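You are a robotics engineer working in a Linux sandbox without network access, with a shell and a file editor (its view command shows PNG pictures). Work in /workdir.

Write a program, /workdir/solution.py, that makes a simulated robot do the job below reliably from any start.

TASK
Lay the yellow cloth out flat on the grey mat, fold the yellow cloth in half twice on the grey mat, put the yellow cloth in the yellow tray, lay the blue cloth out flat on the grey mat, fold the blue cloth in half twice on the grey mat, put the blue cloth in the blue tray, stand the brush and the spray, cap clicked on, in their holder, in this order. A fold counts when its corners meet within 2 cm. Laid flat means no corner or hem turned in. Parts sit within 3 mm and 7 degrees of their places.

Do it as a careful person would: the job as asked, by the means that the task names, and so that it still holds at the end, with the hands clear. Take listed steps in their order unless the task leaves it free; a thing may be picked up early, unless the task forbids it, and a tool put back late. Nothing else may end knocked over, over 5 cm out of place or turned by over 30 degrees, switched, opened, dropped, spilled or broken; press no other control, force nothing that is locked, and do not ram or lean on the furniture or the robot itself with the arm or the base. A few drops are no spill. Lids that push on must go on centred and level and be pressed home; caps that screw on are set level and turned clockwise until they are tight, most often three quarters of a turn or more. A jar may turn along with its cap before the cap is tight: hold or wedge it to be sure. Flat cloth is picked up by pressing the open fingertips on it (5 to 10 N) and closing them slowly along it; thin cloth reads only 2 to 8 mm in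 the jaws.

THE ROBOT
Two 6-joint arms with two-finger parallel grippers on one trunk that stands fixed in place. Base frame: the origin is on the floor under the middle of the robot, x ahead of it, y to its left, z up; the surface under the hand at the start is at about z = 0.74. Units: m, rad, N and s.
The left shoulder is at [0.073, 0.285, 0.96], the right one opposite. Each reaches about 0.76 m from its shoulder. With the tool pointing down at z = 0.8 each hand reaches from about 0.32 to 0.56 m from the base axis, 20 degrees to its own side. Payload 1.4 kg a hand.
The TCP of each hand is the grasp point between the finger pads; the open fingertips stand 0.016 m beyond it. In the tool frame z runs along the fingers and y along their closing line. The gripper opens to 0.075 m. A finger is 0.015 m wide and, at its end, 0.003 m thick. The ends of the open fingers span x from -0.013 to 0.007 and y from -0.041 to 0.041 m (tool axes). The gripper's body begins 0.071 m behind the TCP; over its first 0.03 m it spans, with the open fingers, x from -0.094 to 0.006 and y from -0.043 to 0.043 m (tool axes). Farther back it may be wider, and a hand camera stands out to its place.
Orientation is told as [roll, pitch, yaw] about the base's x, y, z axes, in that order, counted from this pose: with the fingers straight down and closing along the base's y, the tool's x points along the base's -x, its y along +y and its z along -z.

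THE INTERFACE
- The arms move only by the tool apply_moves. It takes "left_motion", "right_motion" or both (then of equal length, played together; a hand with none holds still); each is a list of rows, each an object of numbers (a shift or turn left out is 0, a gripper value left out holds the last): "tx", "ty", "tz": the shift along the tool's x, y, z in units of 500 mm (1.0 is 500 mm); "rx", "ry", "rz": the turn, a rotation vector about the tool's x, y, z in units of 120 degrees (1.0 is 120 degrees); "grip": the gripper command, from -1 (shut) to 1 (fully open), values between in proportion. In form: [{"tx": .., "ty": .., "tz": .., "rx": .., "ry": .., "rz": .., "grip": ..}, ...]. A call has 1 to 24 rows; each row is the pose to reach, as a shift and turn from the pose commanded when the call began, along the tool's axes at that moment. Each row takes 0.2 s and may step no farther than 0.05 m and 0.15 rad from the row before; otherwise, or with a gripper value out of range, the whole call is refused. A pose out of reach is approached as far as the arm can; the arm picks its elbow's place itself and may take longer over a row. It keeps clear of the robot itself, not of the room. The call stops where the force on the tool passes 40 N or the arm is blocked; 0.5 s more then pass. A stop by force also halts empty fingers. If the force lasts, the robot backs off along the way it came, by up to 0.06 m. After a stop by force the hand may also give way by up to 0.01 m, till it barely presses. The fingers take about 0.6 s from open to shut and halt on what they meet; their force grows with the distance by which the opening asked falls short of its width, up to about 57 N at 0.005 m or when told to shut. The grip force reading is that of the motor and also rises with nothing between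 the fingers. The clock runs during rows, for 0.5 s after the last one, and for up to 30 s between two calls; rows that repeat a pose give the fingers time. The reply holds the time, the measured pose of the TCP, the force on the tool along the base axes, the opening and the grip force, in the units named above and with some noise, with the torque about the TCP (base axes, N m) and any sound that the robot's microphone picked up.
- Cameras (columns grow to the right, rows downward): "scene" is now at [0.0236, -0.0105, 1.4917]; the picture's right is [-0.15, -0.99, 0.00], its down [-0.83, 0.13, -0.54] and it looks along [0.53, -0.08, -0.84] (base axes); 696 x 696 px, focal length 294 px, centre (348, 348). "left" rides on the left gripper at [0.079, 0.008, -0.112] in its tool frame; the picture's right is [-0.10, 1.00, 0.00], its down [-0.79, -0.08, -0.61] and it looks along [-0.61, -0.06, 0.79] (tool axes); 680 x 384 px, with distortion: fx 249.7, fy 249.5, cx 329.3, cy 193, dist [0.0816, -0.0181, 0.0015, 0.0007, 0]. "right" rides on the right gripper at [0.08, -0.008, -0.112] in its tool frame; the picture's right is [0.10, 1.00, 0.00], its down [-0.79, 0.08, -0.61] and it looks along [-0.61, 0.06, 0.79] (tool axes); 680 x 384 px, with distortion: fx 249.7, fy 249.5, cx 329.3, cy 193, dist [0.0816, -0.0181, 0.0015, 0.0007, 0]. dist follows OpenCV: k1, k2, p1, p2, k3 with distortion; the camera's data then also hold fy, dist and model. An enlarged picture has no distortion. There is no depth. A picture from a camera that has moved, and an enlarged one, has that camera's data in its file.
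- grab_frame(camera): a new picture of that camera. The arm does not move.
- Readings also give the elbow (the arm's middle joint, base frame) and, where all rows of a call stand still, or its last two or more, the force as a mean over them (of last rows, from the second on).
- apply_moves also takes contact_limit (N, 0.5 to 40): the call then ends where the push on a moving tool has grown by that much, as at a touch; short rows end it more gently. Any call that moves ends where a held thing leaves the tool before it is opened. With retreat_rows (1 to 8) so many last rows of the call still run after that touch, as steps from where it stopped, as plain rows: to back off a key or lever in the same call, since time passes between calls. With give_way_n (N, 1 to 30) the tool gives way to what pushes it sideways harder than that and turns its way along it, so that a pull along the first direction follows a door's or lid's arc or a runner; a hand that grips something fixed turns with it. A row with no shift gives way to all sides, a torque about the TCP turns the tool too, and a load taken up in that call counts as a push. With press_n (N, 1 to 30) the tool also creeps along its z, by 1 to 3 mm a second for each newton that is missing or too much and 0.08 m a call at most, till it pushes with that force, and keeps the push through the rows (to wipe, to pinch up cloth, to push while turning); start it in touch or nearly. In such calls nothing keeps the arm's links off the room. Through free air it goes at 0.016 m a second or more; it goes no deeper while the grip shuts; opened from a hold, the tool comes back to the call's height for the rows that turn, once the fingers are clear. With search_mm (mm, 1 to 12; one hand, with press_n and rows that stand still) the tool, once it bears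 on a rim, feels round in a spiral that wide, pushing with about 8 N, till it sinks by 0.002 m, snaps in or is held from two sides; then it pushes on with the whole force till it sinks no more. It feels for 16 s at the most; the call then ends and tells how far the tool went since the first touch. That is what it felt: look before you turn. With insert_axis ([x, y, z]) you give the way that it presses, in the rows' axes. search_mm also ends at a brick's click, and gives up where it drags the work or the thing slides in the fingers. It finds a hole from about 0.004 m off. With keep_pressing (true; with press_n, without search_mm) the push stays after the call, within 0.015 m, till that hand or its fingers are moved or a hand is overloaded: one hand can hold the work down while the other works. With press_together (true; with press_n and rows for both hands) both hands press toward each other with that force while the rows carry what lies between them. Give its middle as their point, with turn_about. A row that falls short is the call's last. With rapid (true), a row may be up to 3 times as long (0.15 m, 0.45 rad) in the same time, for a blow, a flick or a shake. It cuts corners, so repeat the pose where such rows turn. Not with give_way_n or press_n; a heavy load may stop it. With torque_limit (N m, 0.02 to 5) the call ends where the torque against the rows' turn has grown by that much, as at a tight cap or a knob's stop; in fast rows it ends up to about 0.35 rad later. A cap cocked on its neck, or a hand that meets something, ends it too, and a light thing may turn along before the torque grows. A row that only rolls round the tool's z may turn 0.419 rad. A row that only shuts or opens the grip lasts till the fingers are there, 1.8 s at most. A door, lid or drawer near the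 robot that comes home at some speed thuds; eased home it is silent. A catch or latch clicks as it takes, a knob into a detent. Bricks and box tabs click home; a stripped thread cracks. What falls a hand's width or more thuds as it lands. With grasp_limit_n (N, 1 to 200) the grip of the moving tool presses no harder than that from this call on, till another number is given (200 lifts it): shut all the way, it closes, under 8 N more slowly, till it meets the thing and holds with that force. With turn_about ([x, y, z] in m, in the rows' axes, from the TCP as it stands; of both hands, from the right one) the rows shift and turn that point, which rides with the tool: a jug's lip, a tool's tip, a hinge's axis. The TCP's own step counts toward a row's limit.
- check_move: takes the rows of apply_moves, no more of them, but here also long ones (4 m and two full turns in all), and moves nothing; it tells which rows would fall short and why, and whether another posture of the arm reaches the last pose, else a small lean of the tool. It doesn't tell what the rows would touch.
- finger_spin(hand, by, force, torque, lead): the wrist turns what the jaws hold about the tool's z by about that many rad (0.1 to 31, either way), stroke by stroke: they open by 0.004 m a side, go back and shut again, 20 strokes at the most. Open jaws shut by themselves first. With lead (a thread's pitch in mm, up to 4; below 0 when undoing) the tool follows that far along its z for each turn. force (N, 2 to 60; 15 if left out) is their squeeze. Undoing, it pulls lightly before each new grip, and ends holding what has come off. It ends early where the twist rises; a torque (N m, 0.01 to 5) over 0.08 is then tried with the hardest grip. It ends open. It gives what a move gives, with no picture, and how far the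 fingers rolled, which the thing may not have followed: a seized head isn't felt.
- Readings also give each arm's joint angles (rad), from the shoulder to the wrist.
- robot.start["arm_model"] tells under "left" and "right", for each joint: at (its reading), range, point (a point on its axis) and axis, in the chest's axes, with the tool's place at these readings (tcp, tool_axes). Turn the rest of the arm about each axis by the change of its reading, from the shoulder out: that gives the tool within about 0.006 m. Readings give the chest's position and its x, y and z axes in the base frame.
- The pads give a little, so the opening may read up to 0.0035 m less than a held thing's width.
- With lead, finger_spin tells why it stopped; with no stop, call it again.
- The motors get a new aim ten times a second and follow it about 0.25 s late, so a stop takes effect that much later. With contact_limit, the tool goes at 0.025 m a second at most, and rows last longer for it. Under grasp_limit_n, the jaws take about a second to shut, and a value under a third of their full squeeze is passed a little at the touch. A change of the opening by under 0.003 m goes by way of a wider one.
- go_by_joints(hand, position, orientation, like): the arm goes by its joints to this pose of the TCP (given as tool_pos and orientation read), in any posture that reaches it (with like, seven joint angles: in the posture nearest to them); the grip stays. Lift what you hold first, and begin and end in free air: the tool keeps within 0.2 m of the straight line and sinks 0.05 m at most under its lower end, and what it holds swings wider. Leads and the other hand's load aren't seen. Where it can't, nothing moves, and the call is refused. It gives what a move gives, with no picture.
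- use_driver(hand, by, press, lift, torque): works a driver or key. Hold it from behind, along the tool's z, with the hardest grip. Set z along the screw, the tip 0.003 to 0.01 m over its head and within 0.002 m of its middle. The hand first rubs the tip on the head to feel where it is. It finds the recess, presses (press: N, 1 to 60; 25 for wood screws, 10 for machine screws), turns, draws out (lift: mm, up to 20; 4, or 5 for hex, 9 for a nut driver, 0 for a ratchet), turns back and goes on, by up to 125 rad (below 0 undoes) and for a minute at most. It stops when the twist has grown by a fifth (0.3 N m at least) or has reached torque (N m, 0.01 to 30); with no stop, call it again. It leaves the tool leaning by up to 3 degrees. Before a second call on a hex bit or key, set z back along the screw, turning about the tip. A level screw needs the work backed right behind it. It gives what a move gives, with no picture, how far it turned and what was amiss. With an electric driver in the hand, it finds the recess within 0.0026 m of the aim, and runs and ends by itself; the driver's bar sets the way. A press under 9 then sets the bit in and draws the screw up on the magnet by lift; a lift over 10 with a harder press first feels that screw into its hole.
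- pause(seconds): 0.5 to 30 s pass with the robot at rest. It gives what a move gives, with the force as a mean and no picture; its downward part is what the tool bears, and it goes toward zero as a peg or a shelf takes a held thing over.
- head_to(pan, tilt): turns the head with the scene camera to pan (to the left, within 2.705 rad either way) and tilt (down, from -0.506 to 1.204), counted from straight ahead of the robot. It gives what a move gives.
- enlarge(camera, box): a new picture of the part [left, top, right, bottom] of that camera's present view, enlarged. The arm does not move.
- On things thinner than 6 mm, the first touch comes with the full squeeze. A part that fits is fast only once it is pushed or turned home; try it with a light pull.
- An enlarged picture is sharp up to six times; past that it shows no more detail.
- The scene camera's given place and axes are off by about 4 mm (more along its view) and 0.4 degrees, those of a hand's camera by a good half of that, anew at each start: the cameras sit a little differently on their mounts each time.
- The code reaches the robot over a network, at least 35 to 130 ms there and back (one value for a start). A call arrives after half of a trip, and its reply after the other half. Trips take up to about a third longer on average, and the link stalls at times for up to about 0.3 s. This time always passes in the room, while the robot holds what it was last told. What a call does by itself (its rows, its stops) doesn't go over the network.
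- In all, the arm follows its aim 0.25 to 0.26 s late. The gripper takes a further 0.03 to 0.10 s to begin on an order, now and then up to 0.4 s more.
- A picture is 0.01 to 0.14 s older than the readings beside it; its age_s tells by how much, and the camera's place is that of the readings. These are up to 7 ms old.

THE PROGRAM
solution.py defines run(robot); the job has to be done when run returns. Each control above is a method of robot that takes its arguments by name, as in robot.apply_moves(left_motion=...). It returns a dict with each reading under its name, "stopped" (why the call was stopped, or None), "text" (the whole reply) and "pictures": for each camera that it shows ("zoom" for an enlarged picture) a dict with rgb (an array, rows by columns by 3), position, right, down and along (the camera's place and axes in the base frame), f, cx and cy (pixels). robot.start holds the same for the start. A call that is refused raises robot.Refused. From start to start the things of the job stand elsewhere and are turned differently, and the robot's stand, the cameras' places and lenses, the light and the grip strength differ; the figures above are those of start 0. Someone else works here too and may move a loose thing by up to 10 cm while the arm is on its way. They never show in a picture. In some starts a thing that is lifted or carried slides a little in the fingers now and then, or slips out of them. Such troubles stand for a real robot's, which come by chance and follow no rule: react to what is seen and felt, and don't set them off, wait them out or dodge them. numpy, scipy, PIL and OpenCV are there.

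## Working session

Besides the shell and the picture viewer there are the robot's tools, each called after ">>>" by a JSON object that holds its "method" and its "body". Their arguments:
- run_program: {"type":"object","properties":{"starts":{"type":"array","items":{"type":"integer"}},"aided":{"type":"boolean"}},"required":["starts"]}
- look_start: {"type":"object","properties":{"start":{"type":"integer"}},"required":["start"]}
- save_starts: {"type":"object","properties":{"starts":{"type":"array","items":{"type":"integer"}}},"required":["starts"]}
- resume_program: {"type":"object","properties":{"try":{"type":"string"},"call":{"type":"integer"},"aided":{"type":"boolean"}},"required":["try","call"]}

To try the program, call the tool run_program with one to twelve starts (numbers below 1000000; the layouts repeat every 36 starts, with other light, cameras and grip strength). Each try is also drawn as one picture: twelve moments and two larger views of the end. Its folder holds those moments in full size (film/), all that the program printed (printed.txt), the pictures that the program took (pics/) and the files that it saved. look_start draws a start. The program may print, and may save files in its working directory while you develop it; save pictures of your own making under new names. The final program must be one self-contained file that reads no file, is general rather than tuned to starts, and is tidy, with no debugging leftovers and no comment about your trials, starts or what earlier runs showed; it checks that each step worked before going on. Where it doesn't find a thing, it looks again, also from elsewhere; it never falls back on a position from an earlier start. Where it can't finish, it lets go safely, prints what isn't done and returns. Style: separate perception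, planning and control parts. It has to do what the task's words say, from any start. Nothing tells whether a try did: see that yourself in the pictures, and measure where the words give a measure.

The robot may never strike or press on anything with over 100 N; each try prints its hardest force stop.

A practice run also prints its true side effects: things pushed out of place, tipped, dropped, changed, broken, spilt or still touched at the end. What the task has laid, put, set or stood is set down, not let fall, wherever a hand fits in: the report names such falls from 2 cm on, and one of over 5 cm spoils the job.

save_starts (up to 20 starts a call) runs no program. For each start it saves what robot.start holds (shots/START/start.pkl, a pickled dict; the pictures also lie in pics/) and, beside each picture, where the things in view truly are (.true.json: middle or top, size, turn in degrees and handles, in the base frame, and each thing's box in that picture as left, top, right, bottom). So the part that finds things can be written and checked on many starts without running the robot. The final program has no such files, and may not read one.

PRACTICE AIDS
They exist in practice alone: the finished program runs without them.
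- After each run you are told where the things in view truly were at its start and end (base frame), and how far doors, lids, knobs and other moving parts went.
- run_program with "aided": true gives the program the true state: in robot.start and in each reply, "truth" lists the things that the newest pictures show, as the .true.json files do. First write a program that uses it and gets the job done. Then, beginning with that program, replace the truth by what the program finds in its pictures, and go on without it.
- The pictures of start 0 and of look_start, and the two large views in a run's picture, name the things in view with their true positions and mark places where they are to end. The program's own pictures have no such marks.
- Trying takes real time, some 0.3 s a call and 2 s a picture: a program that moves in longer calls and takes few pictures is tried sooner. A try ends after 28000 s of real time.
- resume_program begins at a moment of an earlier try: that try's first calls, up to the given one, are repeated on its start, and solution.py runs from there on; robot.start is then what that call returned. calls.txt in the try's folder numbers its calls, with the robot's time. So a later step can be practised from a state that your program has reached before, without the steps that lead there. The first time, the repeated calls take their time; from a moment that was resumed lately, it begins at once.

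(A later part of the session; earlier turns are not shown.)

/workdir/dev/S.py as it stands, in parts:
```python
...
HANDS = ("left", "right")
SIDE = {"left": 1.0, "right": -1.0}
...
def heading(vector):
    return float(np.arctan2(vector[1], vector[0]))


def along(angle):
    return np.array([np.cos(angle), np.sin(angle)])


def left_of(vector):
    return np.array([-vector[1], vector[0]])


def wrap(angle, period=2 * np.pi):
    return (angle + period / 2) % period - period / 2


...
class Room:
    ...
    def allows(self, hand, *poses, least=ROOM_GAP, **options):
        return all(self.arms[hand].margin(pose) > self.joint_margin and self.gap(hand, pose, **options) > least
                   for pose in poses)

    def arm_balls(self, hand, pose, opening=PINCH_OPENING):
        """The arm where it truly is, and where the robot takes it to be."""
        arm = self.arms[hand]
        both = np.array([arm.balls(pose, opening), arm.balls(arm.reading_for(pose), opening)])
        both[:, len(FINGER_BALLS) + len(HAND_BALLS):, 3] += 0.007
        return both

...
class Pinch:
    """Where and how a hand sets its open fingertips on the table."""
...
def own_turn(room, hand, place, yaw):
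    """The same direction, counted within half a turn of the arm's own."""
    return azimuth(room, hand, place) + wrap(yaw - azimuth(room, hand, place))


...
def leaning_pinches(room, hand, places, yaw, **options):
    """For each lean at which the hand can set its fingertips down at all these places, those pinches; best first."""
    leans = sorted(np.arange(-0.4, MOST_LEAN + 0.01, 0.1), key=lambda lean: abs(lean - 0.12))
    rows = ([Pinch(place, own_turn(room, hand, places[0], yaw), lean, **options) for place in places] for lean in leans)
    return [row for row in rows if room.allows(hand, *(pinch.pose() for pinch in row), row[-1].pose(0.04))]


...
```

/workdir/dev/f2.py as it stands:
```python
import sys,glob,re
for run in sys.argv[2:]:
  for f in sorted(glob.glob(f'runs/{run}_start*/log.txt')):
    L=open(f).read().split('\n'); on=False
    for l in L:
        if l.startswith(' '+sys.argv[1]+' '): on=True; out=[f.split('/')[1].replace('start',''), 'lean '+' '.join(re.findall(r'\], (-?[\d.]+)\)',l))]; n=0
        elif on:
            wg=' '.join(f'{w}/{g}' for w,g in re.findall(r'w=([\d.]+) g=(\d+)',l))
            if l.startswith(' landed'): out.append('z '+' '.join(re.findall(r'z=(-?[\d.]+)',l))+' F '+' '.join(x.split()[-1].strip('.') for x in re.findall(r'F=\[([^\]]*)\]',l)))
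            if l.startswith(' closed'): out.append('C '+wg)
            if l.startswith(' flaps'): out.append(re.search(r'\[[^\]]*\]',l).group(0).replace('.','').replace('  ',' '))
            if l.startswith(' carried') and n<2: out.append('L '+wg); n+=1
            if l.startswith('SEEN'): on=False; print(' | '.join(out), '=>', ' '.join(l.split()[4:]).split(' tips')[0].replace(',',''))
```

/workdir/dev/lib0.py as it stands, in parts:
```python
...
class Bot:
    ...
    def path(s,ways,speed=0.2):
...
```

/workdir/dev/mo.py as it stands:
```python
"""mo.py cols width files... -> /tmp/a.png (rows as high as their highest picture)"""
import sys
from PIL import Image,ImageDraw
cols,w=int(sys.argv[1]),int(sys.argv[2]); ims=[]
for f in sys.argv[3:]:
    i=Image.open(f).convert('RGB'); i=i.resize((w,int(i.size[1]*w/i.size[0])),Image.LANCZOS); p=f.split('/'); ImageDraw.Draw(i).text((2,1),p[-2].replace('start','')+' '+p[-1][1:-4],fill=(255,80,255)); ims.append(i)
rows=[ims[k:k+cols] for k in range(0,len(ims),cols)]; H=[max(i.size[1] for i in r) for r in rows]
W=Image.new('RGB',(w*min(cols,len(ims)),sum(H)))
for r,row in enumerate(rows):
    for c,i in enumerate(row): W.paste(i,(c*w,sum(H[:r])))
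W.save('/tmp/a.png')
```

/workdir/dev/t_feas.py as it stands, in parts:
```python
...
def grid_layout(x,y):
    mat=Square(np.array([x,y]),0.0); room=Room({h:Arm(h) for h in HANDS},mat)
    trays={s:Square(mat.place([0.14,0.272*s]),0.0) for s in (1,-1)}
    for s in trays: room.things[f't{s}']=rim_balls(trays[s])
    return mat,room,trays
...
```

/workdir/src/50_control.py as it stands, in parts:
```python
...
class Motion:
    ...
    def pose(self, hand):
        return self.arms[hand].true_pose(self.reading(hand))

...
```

```bash
cd /workdir; grep -H "^SEEN.* fold1 " runs/0[34]*_start*/log.txt | cut -c1-200 | head -60; echo; python3 dev/f2.py fold2 033 034 048 049 | cut -c1-260
```

```text
runs/032_start0/log.txt:SEEN yellow fold1 d015 A=325 len [269, 127, 252, 125] cgap [14, 4, 2, 1] hgap 12 tips [0.5, 1.0, 0.9, 0.9] over -30 [#83 t=280.7 real=290]
runs/033_start0/log.txt:SEEN yellow fold1 d017 A=319 len [261, 119, 256, 134] cgap [6, 11, 6, 2] hgap 6 tips [1.0, 0.0, 0.9, 0.9] over -24 [#130 t=197.0 real=556]
runs/033_start1/log.txt:SEEN blue fold1 d013 A=327 len [125, 262, 126, 274] cgap [22, 10, 7, 7] hgap 17 tips [0.0, 0.1, 0.9, 1.0] over -22 [#122 t=187.5 real=556]
runs/033_start1/log.txt:SEEN blue fold1 d027 A=319 len [124, 261, 124, 256] cgap [6, 2, 8, 5] hgap 4 tips [0.2, 0.7, 0.4, 0.9] over -27 [#246 t=411.0 real=1439]
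runs/033_start10/log.txt:SEEN blue fold1 d035 A=324 len [130, 262, 125, 253] cgap [2, 2, 10, 2] hgap 4 tips [0.9, 1.0, 1.0, 1.0] over -14 [#236 t=367.9 real=1164]
runs/033_start12/log.txt:SEEN yellow fold1 d009 A=328 len [257, 130, 255, 126] cgap [2, 4, 1, 0] hgap 2 tips [1.0, 1.0, 0.6, 1.0] over -10 [#90 t=134.5 real=370]
runs/033_start12/log.txt:SEEN yellow fold1 d029 A=341 len [255, 120, 256, 147] cgap [2, 3, 3, 6] hgap 6 tips [1.0, 1.0, 0.7, 0.8] over -5 [#221 t=349.0 real=1200]
runs/033_start24/log.txt:SEEN blue fold1 d015 A=321 len [251, 123, 266, 128] cgap [4, 7, 9, 12] hgap 4 tips [0.7, 0.7, 0.5, 0.0] over -21 [#117 t=175.0 real=554]
runs/033_start4/log.txt:SEEN blue fold1 d009 A=321 len [126, 247, 127, 262] cgap [9, 4, 2, 4] hgap 10 tips [0.6, 0.9, 0.2, 0.9] over -24 [#89 t=129.2 real=368]
runs/033_start4/log.txt:SEEN blue fold1 d015 A=307 len [229, 134, 236, 136] cgap [15, 2, 10, 5] hgap 17 tips [0.0, 0.3, 0.9, 0.8] over -25 [#118 t=171.9 real=558]
runs/033_start4/log.txt:SEEN blue fold1 d027 A=332 len [144, 251, 111, 270] cgap [11, 5, 8, 13] hgap 9 tips [1.0, 0.6, 0.8, 0.0] over -24 [#234 t=361.3 real=1294]
runs/033_start7/log.txt:SEEN blue fold1 d031 A=336 len [129, 260, 132, 258] cgap [5, 10, 5, 6] hgap 9 tips [0.7, 0.8, 0.2, 0.9] over -26 [#256 t=391.2 real=1540]
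runs/033_start9/log.txt:SEEN yellow fold1 d033 A=334 len [262, 130, 254, 130] cgap [3, 6, 0, 1] hgap 4 tips [1.0, 0.9, 0.5, 0.8] over -8 [#221 t=309.8 real=903]
runs/034_start25/log.txt:SEEN blue fold1 d045 A=309 len [136, 256, 107, 265] cgap [22, 4, 5, 11] hgap 18 tips [0.0, 0.9, 0.3, 0.1] over -16 [#272 t=374.2 real=1184]
runs/034_start5/log.txt:SEEN yellow fold1 d038 A=330 len [277, 128, 254, 127] cgap [9, 18, 1, 12] hgap 15 tips [0.7, 0.0, 0.6, 0.0] over -8 [#243 t=340.1 real=1038]
runs/034_start9/log.txt:SEEN yellow fold1 d043 A=322 len [127, 260, 123, 254] cgap [1, 3, 4, 2] hgap 2 tips [1.0, 1.0, 0.5, 0.9] over -2 [#271 t=343.2 real=1057]
runs/044_start12/log.txt:SEEN yellow fold1 d013 A=324 len [262, 125, 257, 126] cgap [9, 4, 1, 1] hgap 4 tips [0.1, 0.9, 0.8, 1.0] over -14 [#46 t=143.8 real=287]
runs/044_start12/log.txt:SEEN yellow fold1 d021 A=296 len [248, 132, 223, 125] cgap [7, 13, 4, 2] hgap 8 tips [0.3, 0.8, 0.9, 0.8] over -44 [#86 t=192.1 real=466]
runs/048_start0/log.txt:SEEN yellow fold1 d020 A=333 len [267, 129, 255, 129] cgap [7, 6, 1, 2] hgap 3 tips [0.8, 0.6, 0.7, 0.6] over -11 [#152 t=219.6 real=524]
runs/048_start0/log.txt:SEEN yellow fold1 d033 A=338 len [289, 138, 247, 125] cgap [9, 33, 6, 3] hgap 26 tips [1.0, 0.0, 0.2, 0.0] over -22 [#258 t=399.0 real=1096]
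runs/048_start1/log.txt:SEEN blue fold1 d028 A=336 len [125, 258, 131, 276] cgap [19, 6, 3, 5] hgap 18 tips [0.0, 0.7, 0.7, 1.0] over -3 [#221 t=341.4 real=931]
runs/048_start12/log.txt:SEEN yellow fold1 d012 A=326 len [257, 126, 253, 129] cgap [1, 4, 1, 2] hgap 5 tips [0.8, 0.8, 0.3, 0.9] over -17 [#92 t=134.8 real=318]
runs/048_start14/log.txt:SEEN blue fold1 d010 A=329 len [124, 259, 133, 253] cgap [1, 4, 5, 2] hgap 3 tips [1.0, 0.7, 0.9, 0.9] over -15 [#95 t=129.5 real=437]
runs/048_start14/log.txt:SEEN yellow fold1 d035 A=335 len [259, 131, 255, 129] cgap [1, 5, 1, 2] hgap 4 tips [1.0, 0.9, 0.5, 0.7] over -15 [#217 t=314.5 real=975]
runs/048_start2/log.txt:SEEN yellow fold1 d026 A=288 len [135, 248, 109, 248] cgap [14, 7, 25, 5] hgap 22 tips [0.0, 1.0, 0.0, 0.6] over -8 [#214 t=367.4 real=987]
runs/048_start4/log.txt:SEEN blue fold1 d014 A=325 len [127, 255, 126, 258] cgap [2, 2, 1, 6] hgap 3 tips [0.6, 0.8, 0.4, 0.7] over -26 [#118 t=165.6 real=470]
runs/048_start4/log.txt:SEEN yellow fold1 d037 A=328 len [262, 128, 253, 127] cgap [2, 7, 1, 0] hgap 6 tips [1.0, 0.6, 0.5, 0.8] over -21 [#230 t=341.7 real=983]
runs/048_start5/log.txt:SEEN yellow fold1 d026 A=333 len [263, 132, 257, 125] cgap [0, 5, 2, 2] hgap 4 tips [1.0, 0.9, 0.8, 0.9] over -6 [#236 t=364.1 real=1000]
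runs/048_start6/log.txt:SEEN yellow fold1 d012 A=326 len [127, 260, 126, 255] cgap [1, 3, 2, 2] hgap 2 tips [1.0, 1.0, 0.9, 0.9] over -18 [#102 t=152.6 real=382]
runs/048_start7/log.txt:SEEN blue fold1 d030 A=325 len [260, 125, 254, 129] cgap [6, 1, 2, 3] hgap 3 tips [0.8, 0.9, 0.9, 0.8] over -13 [#235 t=355.3 real=1052]
runs/048_start8/log.txt:SEEN blue fold1 d016 A=329 len [256, 126, 262, 129] cgap [1, 3, 7, 2] hgap 3 tips [1.0, 0.9, 0.6, 0.9] over -24 [#136 t=219.3 real=534]
runs/048_start8/log.txt:SEEN blue fold1 d032 A=327 len [256, 127, 260, 126] cgap [0, 2, 3, 1] hgap 2 tips [1.0, 0.9, 0.8, 1.0] over -20 [#237 t=374.7 real=1009]
runs/048_start9/log.txt:SEEN yellow fold1 d012 A=330 len [128, 260, 124, 266] cgap [4, 3, 5, 7] hgap 8 tips [0.5, 0.9, 1.0, 0.5] over -5 [#105 t=141.6 real=413]
runs/048_start9/log.txt:SEEN yellow fold1 d029 A=321 len [126, 260, 125, 255] cgap [0, 3, 4, 3] hgap 2 tips [1.0, 1.0, 1.0, 0.8] over -8 [#236 t=347.8 real=1029]
runs/049_start11/log.txt:SEEN blue fold1 d047 A=320 len [126, 260, 126, 253] cgap [1, 7, 6, 5] hgap 4 tips [1.0, 0.4, 0.5, 0.4] over -19 [#177 t=263.1 real=586]
runs/049_start11/log.txt:SEEN yellow fold1 d065 A=332 len [253, 131, 259, 129] cgap [2, 4, 0, 3] hgap 4 tips [0.9, 0.8, 0.8, 0.8] over -13 [#273 t=414.2 real=1164]
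runs/049_start13/log.txt:SEEN yellow fold1 d069 A=322 len [251, 128, 260, 126] cgap [3, 3, 4, 7] hgap 5 tips [0.5, 0.9, 0.3, 0.4] over -26 [#306 t=433.1 real=1017]
runs/049_start16/log.txt:SEEN yellow fold1 d063 A=330 len [267, 126, 259, 127] cgap [21, 9, 1, 2] hgap 14 tips [0.0, 0.0, 0.5, 0.3] over -16 [#308 t=448.4 real=1083]
runs/049_start18/log.txt:SEEN yellow fold1 d055 A=333 len [259, 129, 256, 131] cgap [1, 3, 4, 5] hgap 3 tips [1.0, 1.0, 0.9, 0.6] over -11 [#234 t=333.2 real=749]
runs/049_start18/log.txt:SEEN yellow fold1 d069 A=330 len [263, 129, 256, 127] cgap [6, 8, 1, 4] hgap 4 tips [0.4, 0.9, 1.0, 0.4] over -21 [#322 t=476.0 real=1364]
runs/049_start2/log.txt:SEEN yellow fold1 d061 A=320 len [270, 129, 247, 123] cgap [8, 16, 4, 8] hgap 11 tips [0.3, 0.0, 0.3, 0.0] over -27 [#222 t=318.5 real=688]
runs/049_start2/log.txt:SEEN yellow fold1 d069 A=319 len [254, 123, 257, 128] cgap [2, 7, 2, 7] hgap 5 tips [0.7, 0.8, 0.9, 0.4] over -26 [#284 t=449.9 real=1171]
runs/049_start21/log.txt:SEEN yellow fold1 d057 A=328 len [264, 127, 257, 126] cgap [2, 4, 2, 4] hgap 1 tips [1.0, 0.9, 0.8, 0.4] over -11 [#265 t=371.1 real=938]
runs/049_start27/log.txt:SEEN yellow fold1 d136 A=331 len [260, 132, 258, 125] cgap [3, 6, 11, 3] hgap 9 tips [0.5, 0.9, 0.2, 0.3] over -11 [#400 t=483.7 real=1235]
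runs/049_start31/log.txt:SEEN yellow fold1 d074 A=328 len [257, 123, 255, 134] cgap [3, 5, 3, 4] hgap 4 tips [1.0, 0.2, 0.7, 0.8] over -8 [#312 t=445.6 real=1047]
runs/049_start32/log.txt:SEEN blue fold1 d063 A=317 len [131, 254, 122, 256] cgap [7, 11, 9, 11] hgap 5 tips [0.9, 0.0, 0.1, 0.1] over -24 [#330 t=501.7 real=1529]
runs/049_start35/log.txt:SEEN blue fold1 d021 A=328 len [124, 252, 136, 254] cgap [4, 1, 4, 4] hgap 4 tips [0.8, 0.9, 0.6, 1.0] over -3 [#190 t=297.6 real=883]

033_0 | lean 0.5 0.6 | z -4.5 -6.4 F 24 30 | C 2.8/13 4.3/17 | [109 95] | [87 93] | L 2.7/12 2.3/6 | L 2.7/12 2.3/6 => A=187 len [142 121 149 145] cgap [8 6 5 18] hgap 15
033_1 | lean 0.4 0.7 | z 0.6 -0.8 F 17 16 | C 3.1/60 3.5/7 | [117 103] | [101 115] | L 2.3/60 1.8/60 | L 2.3/60 1.8/60 => A=170 len [138 123 147 117] cgap [6 9 1 2] hgap 9
033_10 | lean 0.6 0.6 | z -3.0 -2.2 F 26 25 | C 5.9/7 6.0/11 | [107 91] | [ 99 103] | L 2.2/57 2.1/57 | L 2.2/56 2.1/57 => A=172 len [124 129 151 129] cgap [5 1 10 9] hgap 8
033_12 | lean 0.5 0.6 | z -7.5 -9.7 F 30 32 | C 6.1/19 4.0/15 | [103 87] | [77 97] | L 2.1/59 3.6/12 | L 2.1/59 3.7/13 => A=170 len [134 128 136 127] cgap [0 4 8 2] hgap 4
033_12 | lean 0.4 0.6 | z -7.6 -9.8 F 30 30 | C 3.1/12 6.3/13 | [113 87] | [ 73 107] | L 2.4/7 1.7/60 | L 2.4/7 1.8/59 => A=188 len [138 212 137 102] cgap [13 13 26 9] hgap 16
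033_24 | lean 0.5 0.6 | z -11.0 -11.1 F 29 27 | C 4.1/1 3.8/2 | [111 111] | [113 123] | z -9.8 F 26 | C 5.6/9 | [ 77 105] | L 5.5/0 2.3/57 | L 5.5/0 2.4/57 => A=171 len [133 128 122 146] cgap [10 2 9 4] hgap 7
033_4 | lean 0.5 0.6 | z -4.8 -6.5 F 26 26 | C 1.6/55 2.6/13 | [105 97] | [101 133] | z -7.0 F 27 | C 3.8/10 | [115 135] | z 1.9 F 4 | C 25.5/0 | [133 133] => A=307 len [229 134 236 136] cgap [15 2 10 5] hgap 17
033_4 | lean 0.5 0.6 | z -4.4 -6.4 F 28 22 | C 4.7/14 0.2/42 | [109 101] | z -8.9 F 26 | C 1.8/54 | [ 81 119] | L 2.2/54 1.5/54 | L 2.2/53 1.5/54 => A=209 len [205 123 122 205] cgap [41 9 7 5] hgap 15
033_7 | lean 0.5 0.6 | z 1.1 -0.8 F 20 19 | C 2.8/18 5.3/7 | [111 103] | [101 125] | z -1.4 F 22 | C 8.0/40 | [ 87 135] | L 2.1/13 2.8/10 | L 2.1/13 2.8/11 => A=190 len [150 136 140 131] cgap [13 3 9 2] hgap 10
033_9 | lean 0.5 0.6 | z 0.5 -0.8 F 22 20 | C 6.2/8 4.1/6 | [113 121] | [117 111] | z 0.2 -5.8 F 21 26 | C 5.3/12 5.2/13 | [107 99] | [89 99] | L 2.3/54 2.2/54 | L 2.3/54 2.2/54 => A=175 len [130 144 126 131] cgap [4 3 2 4] hgap 1
034_9 | lean 0.5 0.6 | z -2.4 -1.7 F 27 22 | C 3.7/14 5.0/13 | [111 103] | [103 107] | L 3.1/10 1.6/54 | L 3.1/10 1.6/54 => A=189 len [180 123 130 149] cgap [39 4 5 4] hgap 28
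048_12 | lean 0.5 0.6 | z -1.0 -6.0 F 24 27 | C 2.0/53 1.9/59 | [103 119] | [93 99] | L 2.0/53 1.9/59 | L 2.0/54 1.9/59 => A=192 len [155 179 125 127] cgap [8 43 5 1] hgap 31
048_14 | lean 0.5 0.6 | z -1.2 -1.1 F 24 23 | C 4.6/13 4.8/11 | [103 103] | [ 99 105] | L 2.4/53 2.0/53 | L 2.4/53 2.0/53 => A=175 len [133 125 143 132] cgap [2 3 4 4] hgap 5
048_14 | lean 0.5 0.6 | z -3.0 -2.0 F 26 24 | C 5.3/14 3.0/9 | [123 113] | [101 99] | L 3.7/7 2.5/7 | L 3.7/8 2.8/8 => A=176 len [147 126 134 130] cgap [16 2 2 6] hgap 13
048_4 | lean 0.5 0.6 | z -4.5 -4.3 F 26 22 | C 3.0/9 6.4/17 | [105 101] | [121 101] | L 2.9/7 2.1/54 | L 2.9/7 2.1/54 => A=182 len [138 138 126 141] cgap [10 3 3 2] hgap 7
048_4 | lean 0.5 0.6 | z -5.2 -6.6 F 27 26 | C 3.5/14 4.4/18 | [119 101] | [ 93 101] | L 2.9/12 2.2/6 | L 3.0/13 2.3/6 => A=186 len [164 128 135 130] cgap [28 3 2 5] hgap 22
048_5 | lean 0.5 0.6 | z -1.1 -4.1 F 20 28 | C 3.1/7 5.9/8 | [107 103] | [111 105] | L 3.1/7 2.4/53 | L 3.4/7 2.4/53 => A=180 len [137 153 126 132] cgap [6 17 4 4] hgap 15
048_7 | lean 0.5 0.6 | z 1.1 -5.5 F 23 27 | C 1.9/59 1.7/59 | [67 97] | [ 99 101] | L 1.9/59 1.7/59 | L 1.9/59 1.7/59 => A=216 len [204 120 106 229] cgap [56 2 3 1] hgap 22
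048_8 | lean 0.5 0.6 | z -5.7 -6.4 F 26 26 | C 4.9/9 2.2/52 | [107 101] | [ 93 103] | L 1.8/52 2.2/52 | L 1.8/52 2.2/52 => A=173 len [135 121 138 134] cgap [7 4 0 11] hgap 16
048_8 | lean 0.5 0.6 | z -4.5 -8.7 F 24 26 | C 7.9/29 3.0/13 | [ 97 105] | [93 99] | L 3.4/6 2.6/12 | L 4.2/10 3.1/12 => A=174 len [133 126 137 134] cgap [4 3 5 2] hgap 2
048_9 | lean 0.5 0.6 | z -6.5 -3.5 F 29 26 | C 1.5/54 4.9/7 | [109 89] | [ 99 105] | L 1.5/54 1.8/54 | L 1.5/54 1.8/54 => A=182 len [176 115 140 136] cgap [39 7 13 9] hgap 26
049_11 | lean 0.6 0.6 | z -5.7 -3.1 F 28 26 | C 2.7/54 2.4/48 | [105 89] | [105 103] | L 2.7/54 2.3/48 | L 17.7/0 18.1/0 => A=172 len [129 127 142 131] cgap [4 5 0 9] hgap 7
049_11 | lean 0.6 0.6 | z -1.9 -2.4 F 23 23 | C 6.4/10 4.9/9 | [107 101] | [101 99] | L 1.8/54 1.9/54 | L 18.1/0 17.7/0 => A=176 len [148 143 119 128] cgap [13 5 7 0] hgap 8
049_13 | lean 0.4 0.7 | z -2.4 -8.3 F 26 25 | C 2.2/54 2.4/21 | [109 109] | [87 89] | L 2.1/54 2.0/19 | L 18.3/0 18.1/0 => A=182 len [128 160 130 134] cgap [5 15 3 9] hgap 13
049_18 | lean 0.6 0.6 | z -0.6 -3.2 F 26 24 | C 3.1/9 4.4/12 | [107 99] | [103 101] | L 1.4/50 4.1/12 | L 17.5/0 18.6/0 => A=174 len [131 136 126 138] cgap [5 2 2 14] hgap 6
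049_18 | lean 0.6 0.6 | z -1.1 -4.7 F 23 26 | C 4.2/8 9.0/35 | [109 107] | [115 99] | L 1.4/50 2.2/50 | L 17.8/0 17.7/0 => A=222 len [237 103 126 210] cgap [62 2 4 12] hgap 22
049_2 | lean 0.6 0.6 | z -2.8 -9.0 F 25 28 | C 1.8/51 8.5/55 | [121 111] | [107 129] | L 1.8/51 7.7/55 | L 18.0/0 17.8/0 => A=195 len [146 120 161 152] cgap [15 2 9 23] hgap 19
049_21 | lean 0.6 0.6 | z -0.6 -7.6 F 22 29 | C 4.3/15 4.3/16 | [111 107] | [83 87] | L 2.0/53 2.2/51 | L 17.9/0 18.3/0 => A=172 len [148 122 127 136] cgap [10 5 2 14] hgap 10
049_31 | lean 0.6 0.6 | z -2.4 -11.4 F 22 28 | C 4.2/9 7.8/22 | [119 93] | [81 87] | L 2.2/55 2.3/55 | L 17.9/0 17.1/0 => A=181 len [126 153 130 137] cgap [6 2 16 6] hgap 12
049_32 | lean 0.6 0.6 | z -4.6 -2.3 F 30 21 | C 4.3/8 3.4/19 | [105 89] | [111 109] | L 2.4/55 1.9/60 | L 17.4/0 17.5/0 => A=168 len [137 118 126 143] cgap [6 3 2 11] hgap 7
049_35 | lean 0.5 0.6 | z -4.7 -5.0 F 27 25 | C 2.3/53 7.6/25 | [109 91] | [ 93 103] | L 2.3/55 6.1/17 | L 18.2/0 18.2/0 => A=195 len [154 144 135 142] cgap [4 29 4 12] hgap 24
```

```bash
cd /workdir; python3 dev/mo.py 6 330 $(ls runs/04[89]_start*/d*_fold2.jpg | head -24); ls runs/04[89]_start*/d*_fold2.jpg | head -24 | sed 's/runs.//' | tr '\n' ' '
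```

```text
048_start12/d019_fold2.jpg 048_start14/d017_fold2.jpg 048_start14/d042_fold2.jpg 048_start4/d021_fold2.jpg 048_start4/d044_fold2.jpg 048_start5/d033_fold2.jpg 048_start7/d037_fold2.jpg 048_start8/d023_fold2.jpg 048_start8/d039_fold2.jpg 048_start9/d036_fold2.jpg 049_start11/d053_fold2.jpg 049_start11/d071_fold2.jpg 049_start13/d075_fold2.jpg 049_start18/d061_fold2.jpg 049_start18/d075_fold2.jpg 049_start2/d075_fold2.jpg 049_start21/d063_fold2.jpg 049_start31/d080_fold2.jpg 049_start32/d069_fold2.jpg 049_start35/d027_fold2.jpg 
```

View /tmp/a.png

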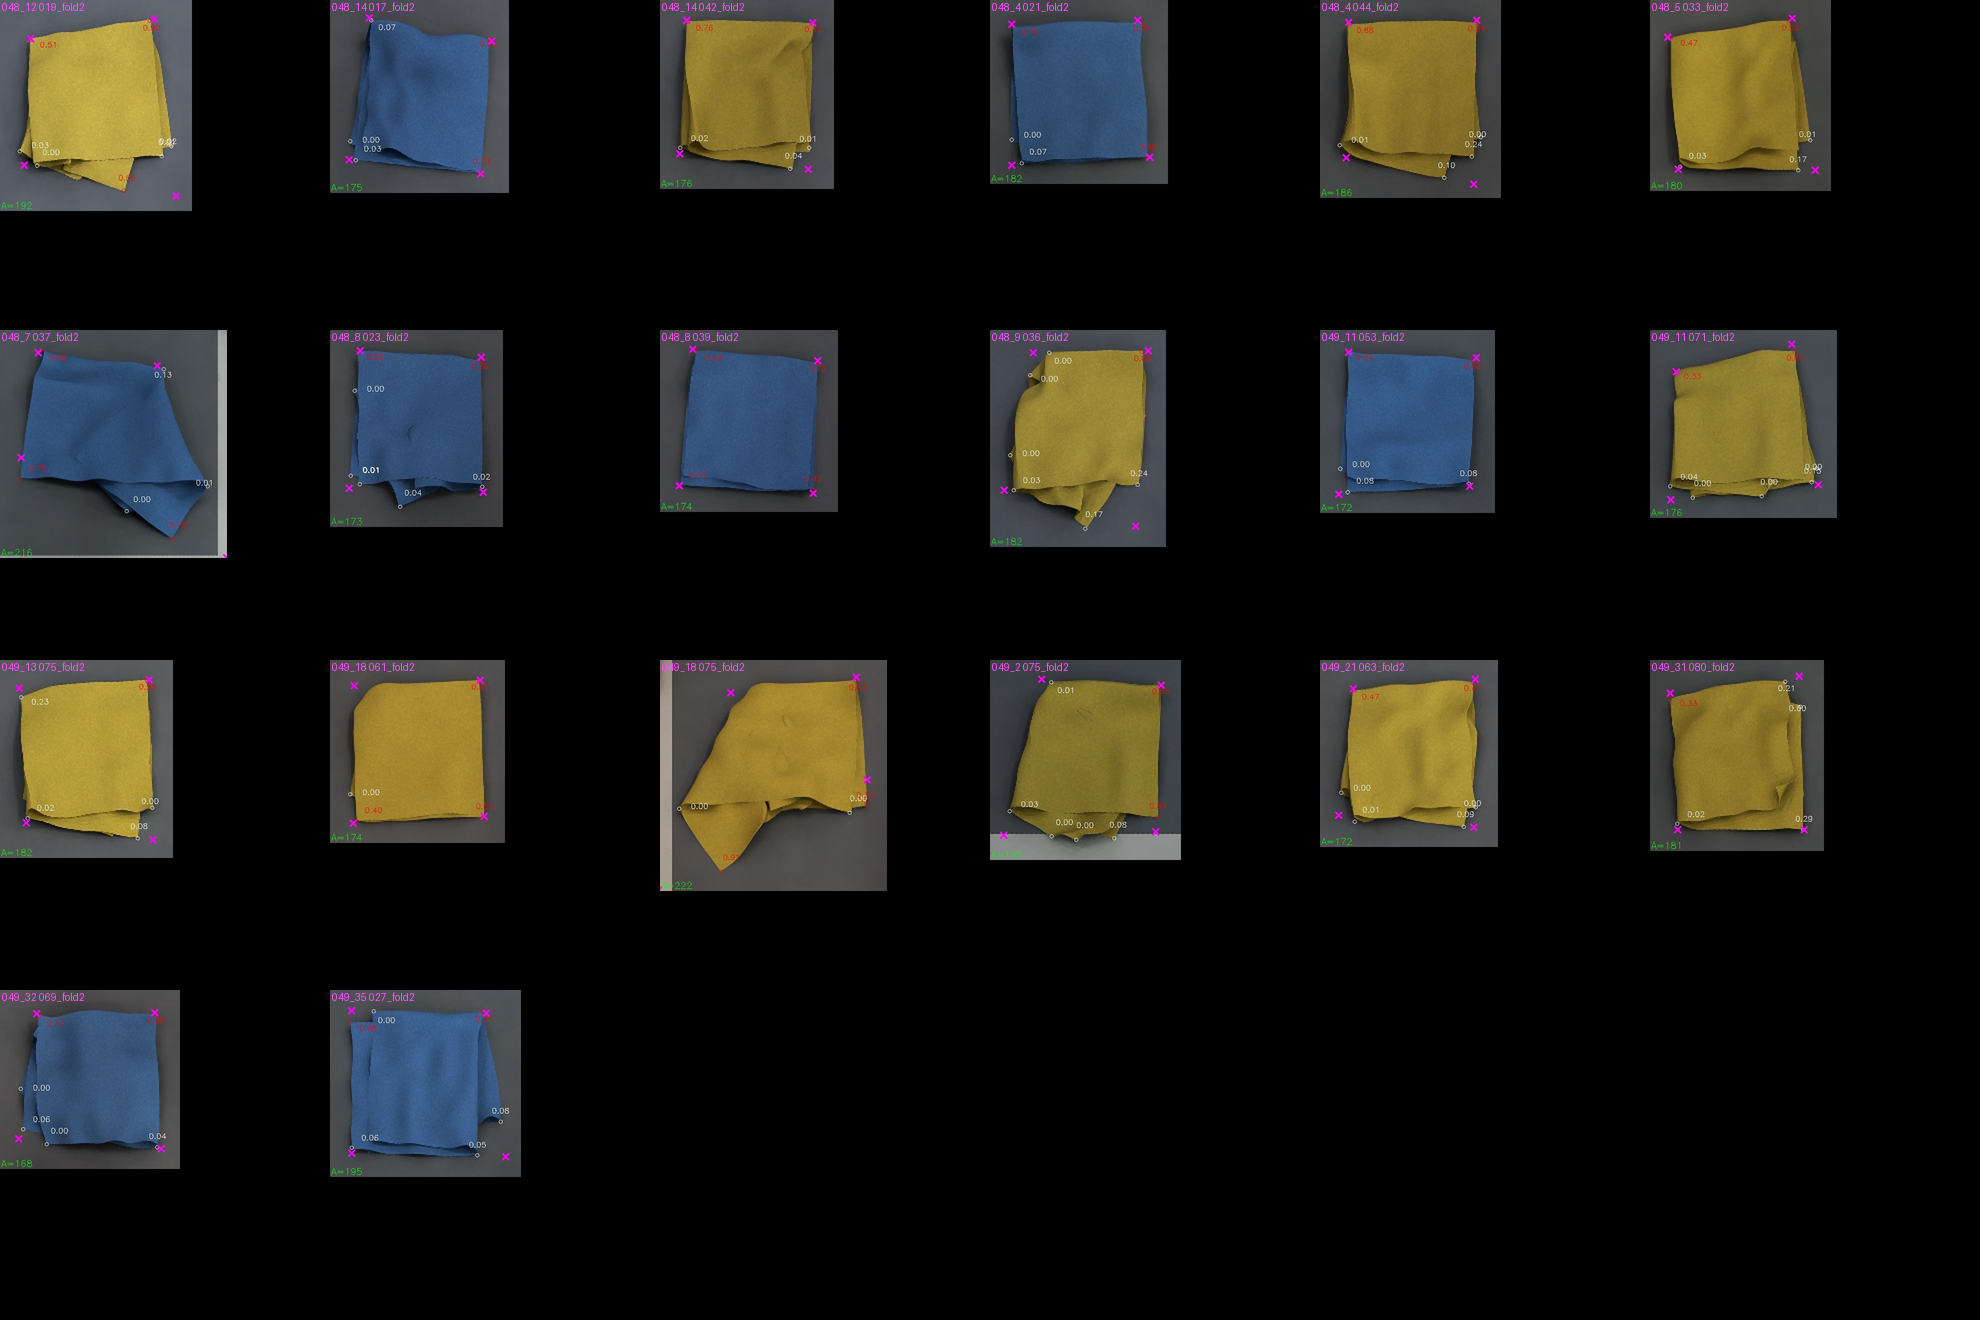

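```bash
cd /workdir; cat dev/ed.py; cat dev/t_feas.py | head -40; cat dev/rooms.py | head -30; cat build.py
```

```text
import re
def sub(f,a,b,n=1):
    s=open('/workdir/src/'+f).read(); assert s.count(a)>=1,(f,a); assert n==0 or s.count(a)==n,(f,a,s.count(a)); open('/workdir/src/'+f,'w').write(s.replace(a,b))
def between(f,a,b,new):
    s=open('/workdir/src/'+f).read(); i=s.index(a); j=s.index(b,i) if b else len(s); open('/workdir/src/'+f,'w').write(s[:i]+new+s[j:])
"""Feasibility of the cloth plans over all layouts, with synthetic cloths."""
import sys,json,time,os
sys.path.insert(0,'/workdir/dev'); from S import *
os.chdir('/tmp')
def synth(corners):
    mid=np.mean(corners,0)
    v=View(dict(rgb=np.zeros((400,400,3),np.uint8),position=[*mid,1.74],right=[0,-1,0],down=[-1,0,0],along=[0,0,-1],f=1000,cx=200,cy=200))
    cv2.fillPoly(v.rgb,[np.round(v.project([at(c,0.002) for c in corners])*8).astype(np.int32)],(230,190,30),shift=3)
    c=find_cloth(v,'yellow'); return c,Quad(c)
def rect(mid,yaw,a,b): return np.array([mid+turned(s*[a/2,b/2],yaw) for s in SQUARE])
def layout(no):
    T={t['name']:t for t in json.load(open(f'/workdir/shots/{no}/pics/000_scene.true.json'))['things']}
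    mat=Square(np.array(T['grey mat']['top'][:2]),0.0); room=Room({h:Arm(h) for h in HANDS},mat)
    trays={s:Square(mat.place([0.14,0.272*s]),0.0) for s in (1,-1)}
    for s in trays: room.things[f't{s}']=rim_balls(trays[s])
    for n,r,h in (('screen spray',0.016,0.092),('dust brush',0.013,0.094),('spray cap',0.012,0.029)):
        if n in T: room.things[n]=column_balls(T[n]['centre'][:2],r,h)
    return mat,room,trays,T
def grid_layout(x,y):
    mat=Square(np.array([x,y]),0.0); room=Room({h:Arm(h) for h in HANDS},mat)
    trays={s:Square(mat.place([0.14,0.272*s]),0.0) for s in (1,-1)}
    for s in trays: room.things[f't{s}']=rim_balls(trays[s])
    return mat,room,trays
def ramp_of(p): return round((norm(np.mean([p.way[-9][h].tip[:2]-p.way[-3][h].tip[:2] for h in HANDS],0))-0.104)/0.11,1)
if __name__=='__main__':
  for x,y in itertools.product([float(a) for a in sys.argv[1:]],(-0.04,0.01,0.06,0.11,0.16)):
    mat,room,trays=grid_layout(x,y); t=time.time(); out=[]
    cl,q=synth(rect(mat.middle,0.02,0.25,0.25))
    for side in (1,-1):
        p=room.plan(plan_first_fold,cl,q,side); out+=['| f1',p and (int(round(np.degrees(heading(p.onward)))),ramp_of(p))]
        if not p: continue
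        ends=np.mean([p.way[-3][h].tip[:2] for h in HANDS],0); mid=ends-p.onward*(0.104-0.0625)
        p2=room.plan(plan_second_fold,mid+0.0625*p.onward,mid-0.0625*p.onward,trays[side]); out+=['f2',p2 and (int(round(np.degrees(heading(p2.onward)))),ramp_of(p2))]
        if not p2: continue
        ends=np.mean([p2.way[-3][h].tip[:2] for h in HANDS],0); mid=ends-p2.onward*(0.104-0.0625); spine=left_of(p2.onward)*np.sign(p.onward[1])
        corner=mid+0.0625*(spine+p2.onward); p3=room.plan(plan_stow,corner,-unit(spine+p2.onward),trays[side])
        out+=[(mid-mat.middle).round(2),'st',p3 and (int(round(np.degrees(heading(p3.onward)))),round(float(list(p3.pinches.values())[0].lean),1))]
    print(mat.middle,*out,f'{time.time()-t:.0f}s',flush=True)
import sys,glob,pickle; sys.path.insert(0,'/workdir/dev')
from S import *
class _M: pass
def room_of(run,things=True):
    d=pickle.load(open(f'/workdir/runs/{run}/cal.pk','rb')); arms={h:Arm(h) for h in HANDS}
    for h in HANDS: arms[h].errors=d[h]
    room=Room(arms,Square(*d['mat']))
    room.trays={c:Square(room.mat.place([0.14,s*0.272]),0.0) for c,s in (('yellow',1),('blue',-1))}
    if things:
        for c,t in room.trays.items(): room.things[c+' tray']=rim_balls(t)
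        j=ItemJob.__new__(ItemJob); j.room=room; j.holder=None; j.bodies={}; j.view=LOAD(sorted(glob.glob(f'/workdir/runs/{run}/d*_items.pk'))[0]); j.note(j.view); j.enter()
    return room
def cloth_of(f):
    v=LOAD(f); col='yellow' if colour_mask(v,'yellow').sum()>colour_mask(v,'blue').sum() else 'blue'; c=find_cloth(v,col); return c,Quad(c)
"""build.py [experiment.py] | build.py final : concatenates src/ into solution.py (and dev/S.py for offline use)."""
import glob,sys,re
src=''.join(open(f).read() for f in sorted(glob.glob('/workdir/src/*.py')))
dbg=open('/workdir/dev/dbg.py').read()
open('/workdir/dev/S.py','w').write(src+dbg)
if len(sys.argv)>1 and sys.argv[1]=='final':
    out=''.join(l for l in src.splitlines(True) if not re.match(r'\s*(DBG|SAVE|SNAP|AIR|SIGHT)\(',l) and '#DEV' not in l).rstrip()+'\n'
else:
    out=src+dbg+''.join(open(f).read() for f in sys.argv[1:])
compile(out,'solution.py','exec')
open('/workdir/solution.py','w').write(out)
```

```bash
cd /workdir; cat > /tmp/t1.py <<'E'
import sys; sys.path.insert(0,'/workdir/dev')
from t_feas import *
mat,room,trays=grid_layout(0.433,0.06)
for x in (0.36,0.42,0.5):
 for ang in (60,90,120):
  for hemhand in HANDS:
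    line=along(np.radians(ang))*SIDE[hemhand]  # from spine to hem
    mid=np.array([x,0.03]); spine=mid-line*0.0625; hem=mid+line*0.0625
    sh='left' if hemhand=='right' else 'right'
    out=[]
    for held,roll in ((0.028,0.05),):
      for flip in (0,np.pi):
        best=(-1,)
        yawh=heading(line)+np.pi/2; yawh=wrap(yawh,np.pi); anchor=np.sign(left_of(along(yawh))@-line)
        H=leaning_pinches(room,hemhand,[hem-(held-0.021)*line],yawh,opening=0.042,anchor=anchor,roll=anchor*roll)
        Ss=[Pinch(spine+0.014*line,own_turn(room,sh,spine,heading(line)+flip),l*(1 if flip==0 else -1),0.042) for l in (0.3,0.4,0.5,0.6,0.7,0.8)]
        for s in Ss:
            if not room.allows(sh,s.pose(),s.pose(0.04)): out.append('  -  '); continue
            c=[(min(map(clearance,room.arm_balls(hemhand,h.pose(0,0),0.0),room.arm_balls(sh,s.pose(),0.042))),h.lean) for h, in H]
            c0=[k for k in c if -0.01<k[1]<0.31] or c
            out.append(f'{max(c0)[0]*1e3:3.0f}/{max(c)[0]*1e3:3.0f}')
        out.append('|')
    print(x,ang,hemhand[0],*out)
E
python3 build.py dev/e24.py; python3 /tmp/t1.py
```

```text
0.36 60 l -17/-11  -2/ -2   5/  6  10/ 11  15/ 15  23/ 23 |   -     -     -     -     -     -   |
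0.36 60 r -25/ -6  -8/ -1   5/  7  10/ 13  15/ 20  23/ 26 |   1/ 17  11/ 27  16/ 29  23/ 33   -     -   |
0.36 90 l -20/ -6  -2/ -1   5/  7  10/ 13  15/ 20  23/ 26 |   -     -     -     -     -     -   |
0.36 90 r -21/-12  -3/ -3   5/  7  10/ 11  15/ 15  23/ 23 |   -     -    16/ 22  23/ 27   -     -   |
0.36 120 l -25/ -6  -8/ -1   5/  7  10/ 13  15/ 20  23/ 26 |   1/ 17  11/ 27  16/ 29  23/ 33   -     -   |
0.36 120 r -17/-11  -2/ -2   5/  5  10/ 11  15/ 15   -   |   -     -     -     -     -     -   |
0.42 60 l -17/-11  -2/ -2   5/  5  10/ 10  15/ 15  23/ 23 |   -     -     -     -     -     -   |
0.42 60 r -26/ -6  -9/ -1   5/  7  10/ 13  15/ 20  23/ 26 |   1/ 17  11/ 27  16/ 29  23/ 33   -     -   |
0.42 90 l -21/-11  -2/ -2   5/  6  10/ 11  15/ 15  23/ 23 |   -     -     -     -     -     -   |
0.42 90 r -22/-11  -4/ -3   5/  5  10/ 11  15/ 15  23/ 23 |   1/ 10  11/ 13  16/ 16  23/ 23   -     -   |
0.42 120 l -25/ -6  -8/ -1   5/  7  10/ 13  15/ 20   -   |   1/ 17  11/ 27  16/ 29   -     -     -   |
0.42 120 r -24/-11  -8/ -8   1/  1   8/  8  14/ 14  23/ 23 |   -     -     -     -     -     -   |
0.5 60 l -26/-12 -15/-10 -12/-12   0/  0  12/ 12  22/ 23 |   -     -     -     -     -     -   |
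0.5 60 r   -     -     -     -     -     -   |   -     -     -     -     -     -   |
0.5 90 l -27/-11  -9/ -9   1/  1   8/  8  14/ 14   -   |   -     -     -     -     -     -   |
0.5 90 r -27/-11 -11/-10  -4/ -4   3/  3  13/ 13   -   |  -6/ -3   4/  4  15/ 15  22/ 22   -     -   |
0.5 120 l   -     -     -     -     -     -   |   -     -     -     -     -     -   |
0.5 120 r -11/-11 -10/-10 -12/-12  -2/ -2  11/ 11  23/ 23 |   -     -     -     -     -     -   |
```

```bash
cd /workdir; grep -n "pair_way\|station_of\|rising(" src/*.py | cut -c1-140; grep -n "" runs/048_start12/calls.txt | sed -n 86,96p | cut -c1-200; ls cal | tr '\n' ' '; tail -5 runs/04[5-7]_start*/log.txt | cut -c1-200
```

```text
src/45_clothplan.py:53:def pair_way(room, stations, yaws, leans):
src/45_clothplan.py:67:def rising(start, end, count=3):
src/45_clothplan.py:73:def station_of(pinches, height):
src/45_clothplan.py:109:    return pair_way(room, hang.stations(gap) + [(hang.end, 0.012, gap, 0.0)], hang.yaws, dict.fromkeys(HANDS, 0.1))
src/45_clothplan.py:120:    way = spread and pair_way(room, hang.stations(gap), hang.yaws, {hand: spread[hand].lean for hand in HANDS})
src/45_clothplan.py:132:            onward, start = np.array([way, 0.0]), station_of(pinches, 0.04)
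src/45_clothplan.py:135:            hang.way = laying and pair_way(room, rising(start, hang.stations(gap + TAUT)[0]), yaws,
src/45_clothplan.py:154:        start, onward = station_of(pair[1], 0.04), np.array([way, 0.0])
src/45_clothplan.py:157:        hang.way = plain_way_down(room, hang, hang.gap) and pair_way(room, rising(start, hang.stations(hang.gap)[0])
src/45_clothplan.py:326:    start, pleat = station_of(pinches, 0.03), pinches["left"].opening / 2
src/45_clothplan.py:336:    way = (pair_way(room, stations[:1], yaws, leans) and pair_way(room, stations[-1:], yaws, leans)
src/45_clothplan.py:337:           and pair_way(room, rising((start[0], length + 0.025, gap, start[3]), stations[0], 2) + stations[1:], yaws
86:86 127.8 s apply_moves
87:87 128.7 s apply_moves
88:88 129.9 s apply_moves
89:89 131.1 s apply_moves
90:90 134.8 s apply_moves
91:91 134.9 s enlarge
92:92 135.2 s enlarge
93:93 139.5 s apply_moves
94:94 139.8 s enlarge
95:95 140.9 s apply_moves
96:96 141.8 s apply_moves
0.pk 033_0.pk 033_1.pk 033_10.pk 033_12.pk 033_15.pk 033_2.pk 033_24.pk 033_4.pk 033_5.pk 033_6.pk 033_7.pk 033_9.pk 12.pk 2.pk 7.pk tail: option used in invalid context -- 5
```

```bash
cd /workdir; for r in 035 036 037 038 039 040 041 042 043 044 045 046 047; do d=$(ls -d runs/${r}_*); echo $d $(head -1 $d/log.txt | sed 's/.*\[#/[#/') $(grep -o "real=[0-9]*" $d/log.txt | tail -1) $(grep -o "t=[0-9.]*" $d/log.txt | tail -1); done; cat dev/e23.py | head -30
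```

```text
runs/035_start2 [#5 t=125.9 real=178] real=182 t=154.7
runs/036_start2 [#5 t=125.9 real=5] real=93 t=155.0
runs/037_start2 [#5 t=125.9 real=5] real=87 t=155.7
runs/038_start2 [#5 t=125.9 real=5] real=164 t=182.3
runs/039_start2 [#5 t=125.9 real=5] real=49 t=147.1
runs/040_start2 [#5 t=125.9 real=5] real=129 t=163.8
runs/041_start2 [#5 t=125.9 real=5] real=157 t=200.7
runs/042_start2 [#5 t=125.9 real=5] real=209 t=209.5
runs/043_start2 [#5 t=125.9 real=5] real=204 t=192.9
runs/044_start12 [#5 t=107.4 real=169] real=466 t=192.1
runs/045_start12 [#5 t=107.4 real=5] real=243 t=209.5
runs/046_start12 [#5 t=107.4 real=5] real=50 t=124.7
runs/047_start12 [#5 t=107.4 real=6] real=114 t=151.2
LIMIT = 420
LANES = {0: ('yellow', 'A'), 2: ('yellow', 'A'), 5: ('yellow', 'C'), 6: ('yellow', 'C'), 9: ('yellow', 'C'), 12: ('yellow', 'A'),
         1: ('blue', 'A'), 4: ('blue', 'A'), 7: ('blue', 'C'), 8: ('blue', 'C'), 24: ('blue', 'C'), 14: ('blue', 'A')}
def CORNER(job):
    """low close look at the open corner"""
    H = job.hands; q = job.quad; k = int(np.argmin(q.corners @ (job.spine + job.crease))); p = q.corners[k]; h = 'right' if job.side > 0 else 'left'
    for yaw in (heading(q.inward(k)), heading(q.inward(k)) - 0.4 * job.side):
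        hold = reachable_hold(job.room, h, at(p + 0.01 * q.inward(k), 0.045), yaw, 0.45 * along(yaw))
        if hold and H.approach({h: hold.pose()}, {h: 0.07}):
            SAVE('corner', ZOOM(H, h, 'corner', (190, 20, 490, 190), (600, 340))); break
    H.park([h])
def DEV_HOOK(job):
    t = job.hands.motion.reply['time_s']
    if job.state == LOOSE and t > LIMIT - 110 and job.cloth.area > 0.058 and job.last[:4] != 'fold': job.state = FLAT; DBG('FORCED flat')
    if job.state == LOOSE and job.last == 'fold1' and t > LIMIT - 150 and job.cloth.area < 0.036 and job.quad.hem_gaps.max() < 0.012: job.state = HALVED; DBG('FORCED halved')
    if job.state == LOOSE and job.last == 'fold2' and job.crease is not None and job.cloth.area < 0.02 and job.quad.hem_gaps.max() < 0.014: job.state = QUARTERED; DBG('FORCED quartered')
    if job.state == QUARTERED and job.last == 'fold2': CORNER(job)
    if t > LIMIT - 40 * (job.state == LOOSE): raise Failed('time')
    PHOTOS['keep'] = {LOOSE: (), FLAT: ('down',), HALVED: ('lifted', 'down'), QUARTERED: ('closed', 'down')}[job.state]; PHOTOS['air'] = job.state == HALVED
def run(robot):
    global TRAILS, ANGLES
    try:
        no = int(_os.getcwd().split('start')[-1].split('_')[0]); col, fv = LANES[no]
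        if fv == 'C': TRAILS = [0.6, 0.0]; ANGLES = [110, 100, 120, 60, 70, 80]
        m, c, room = RESUMED(robot); DBG(LANES[no])
        jobs = {cc: ClothJob(m, c, room, cc, s) for cc, s in (('yellow', 1), ('blue', -1))}
        for j in jobs.values(): j.find_tray()
        ItemJob(m, c, room).look()
        jobs[col].do(); DBG('DONE', NOW(m))
        if m.reply['time_s'] < LIMIT - 100: jobs['blue' if col == 'yellow' else 'yellow'].do(); DBG('DONE', NOW(m))
```

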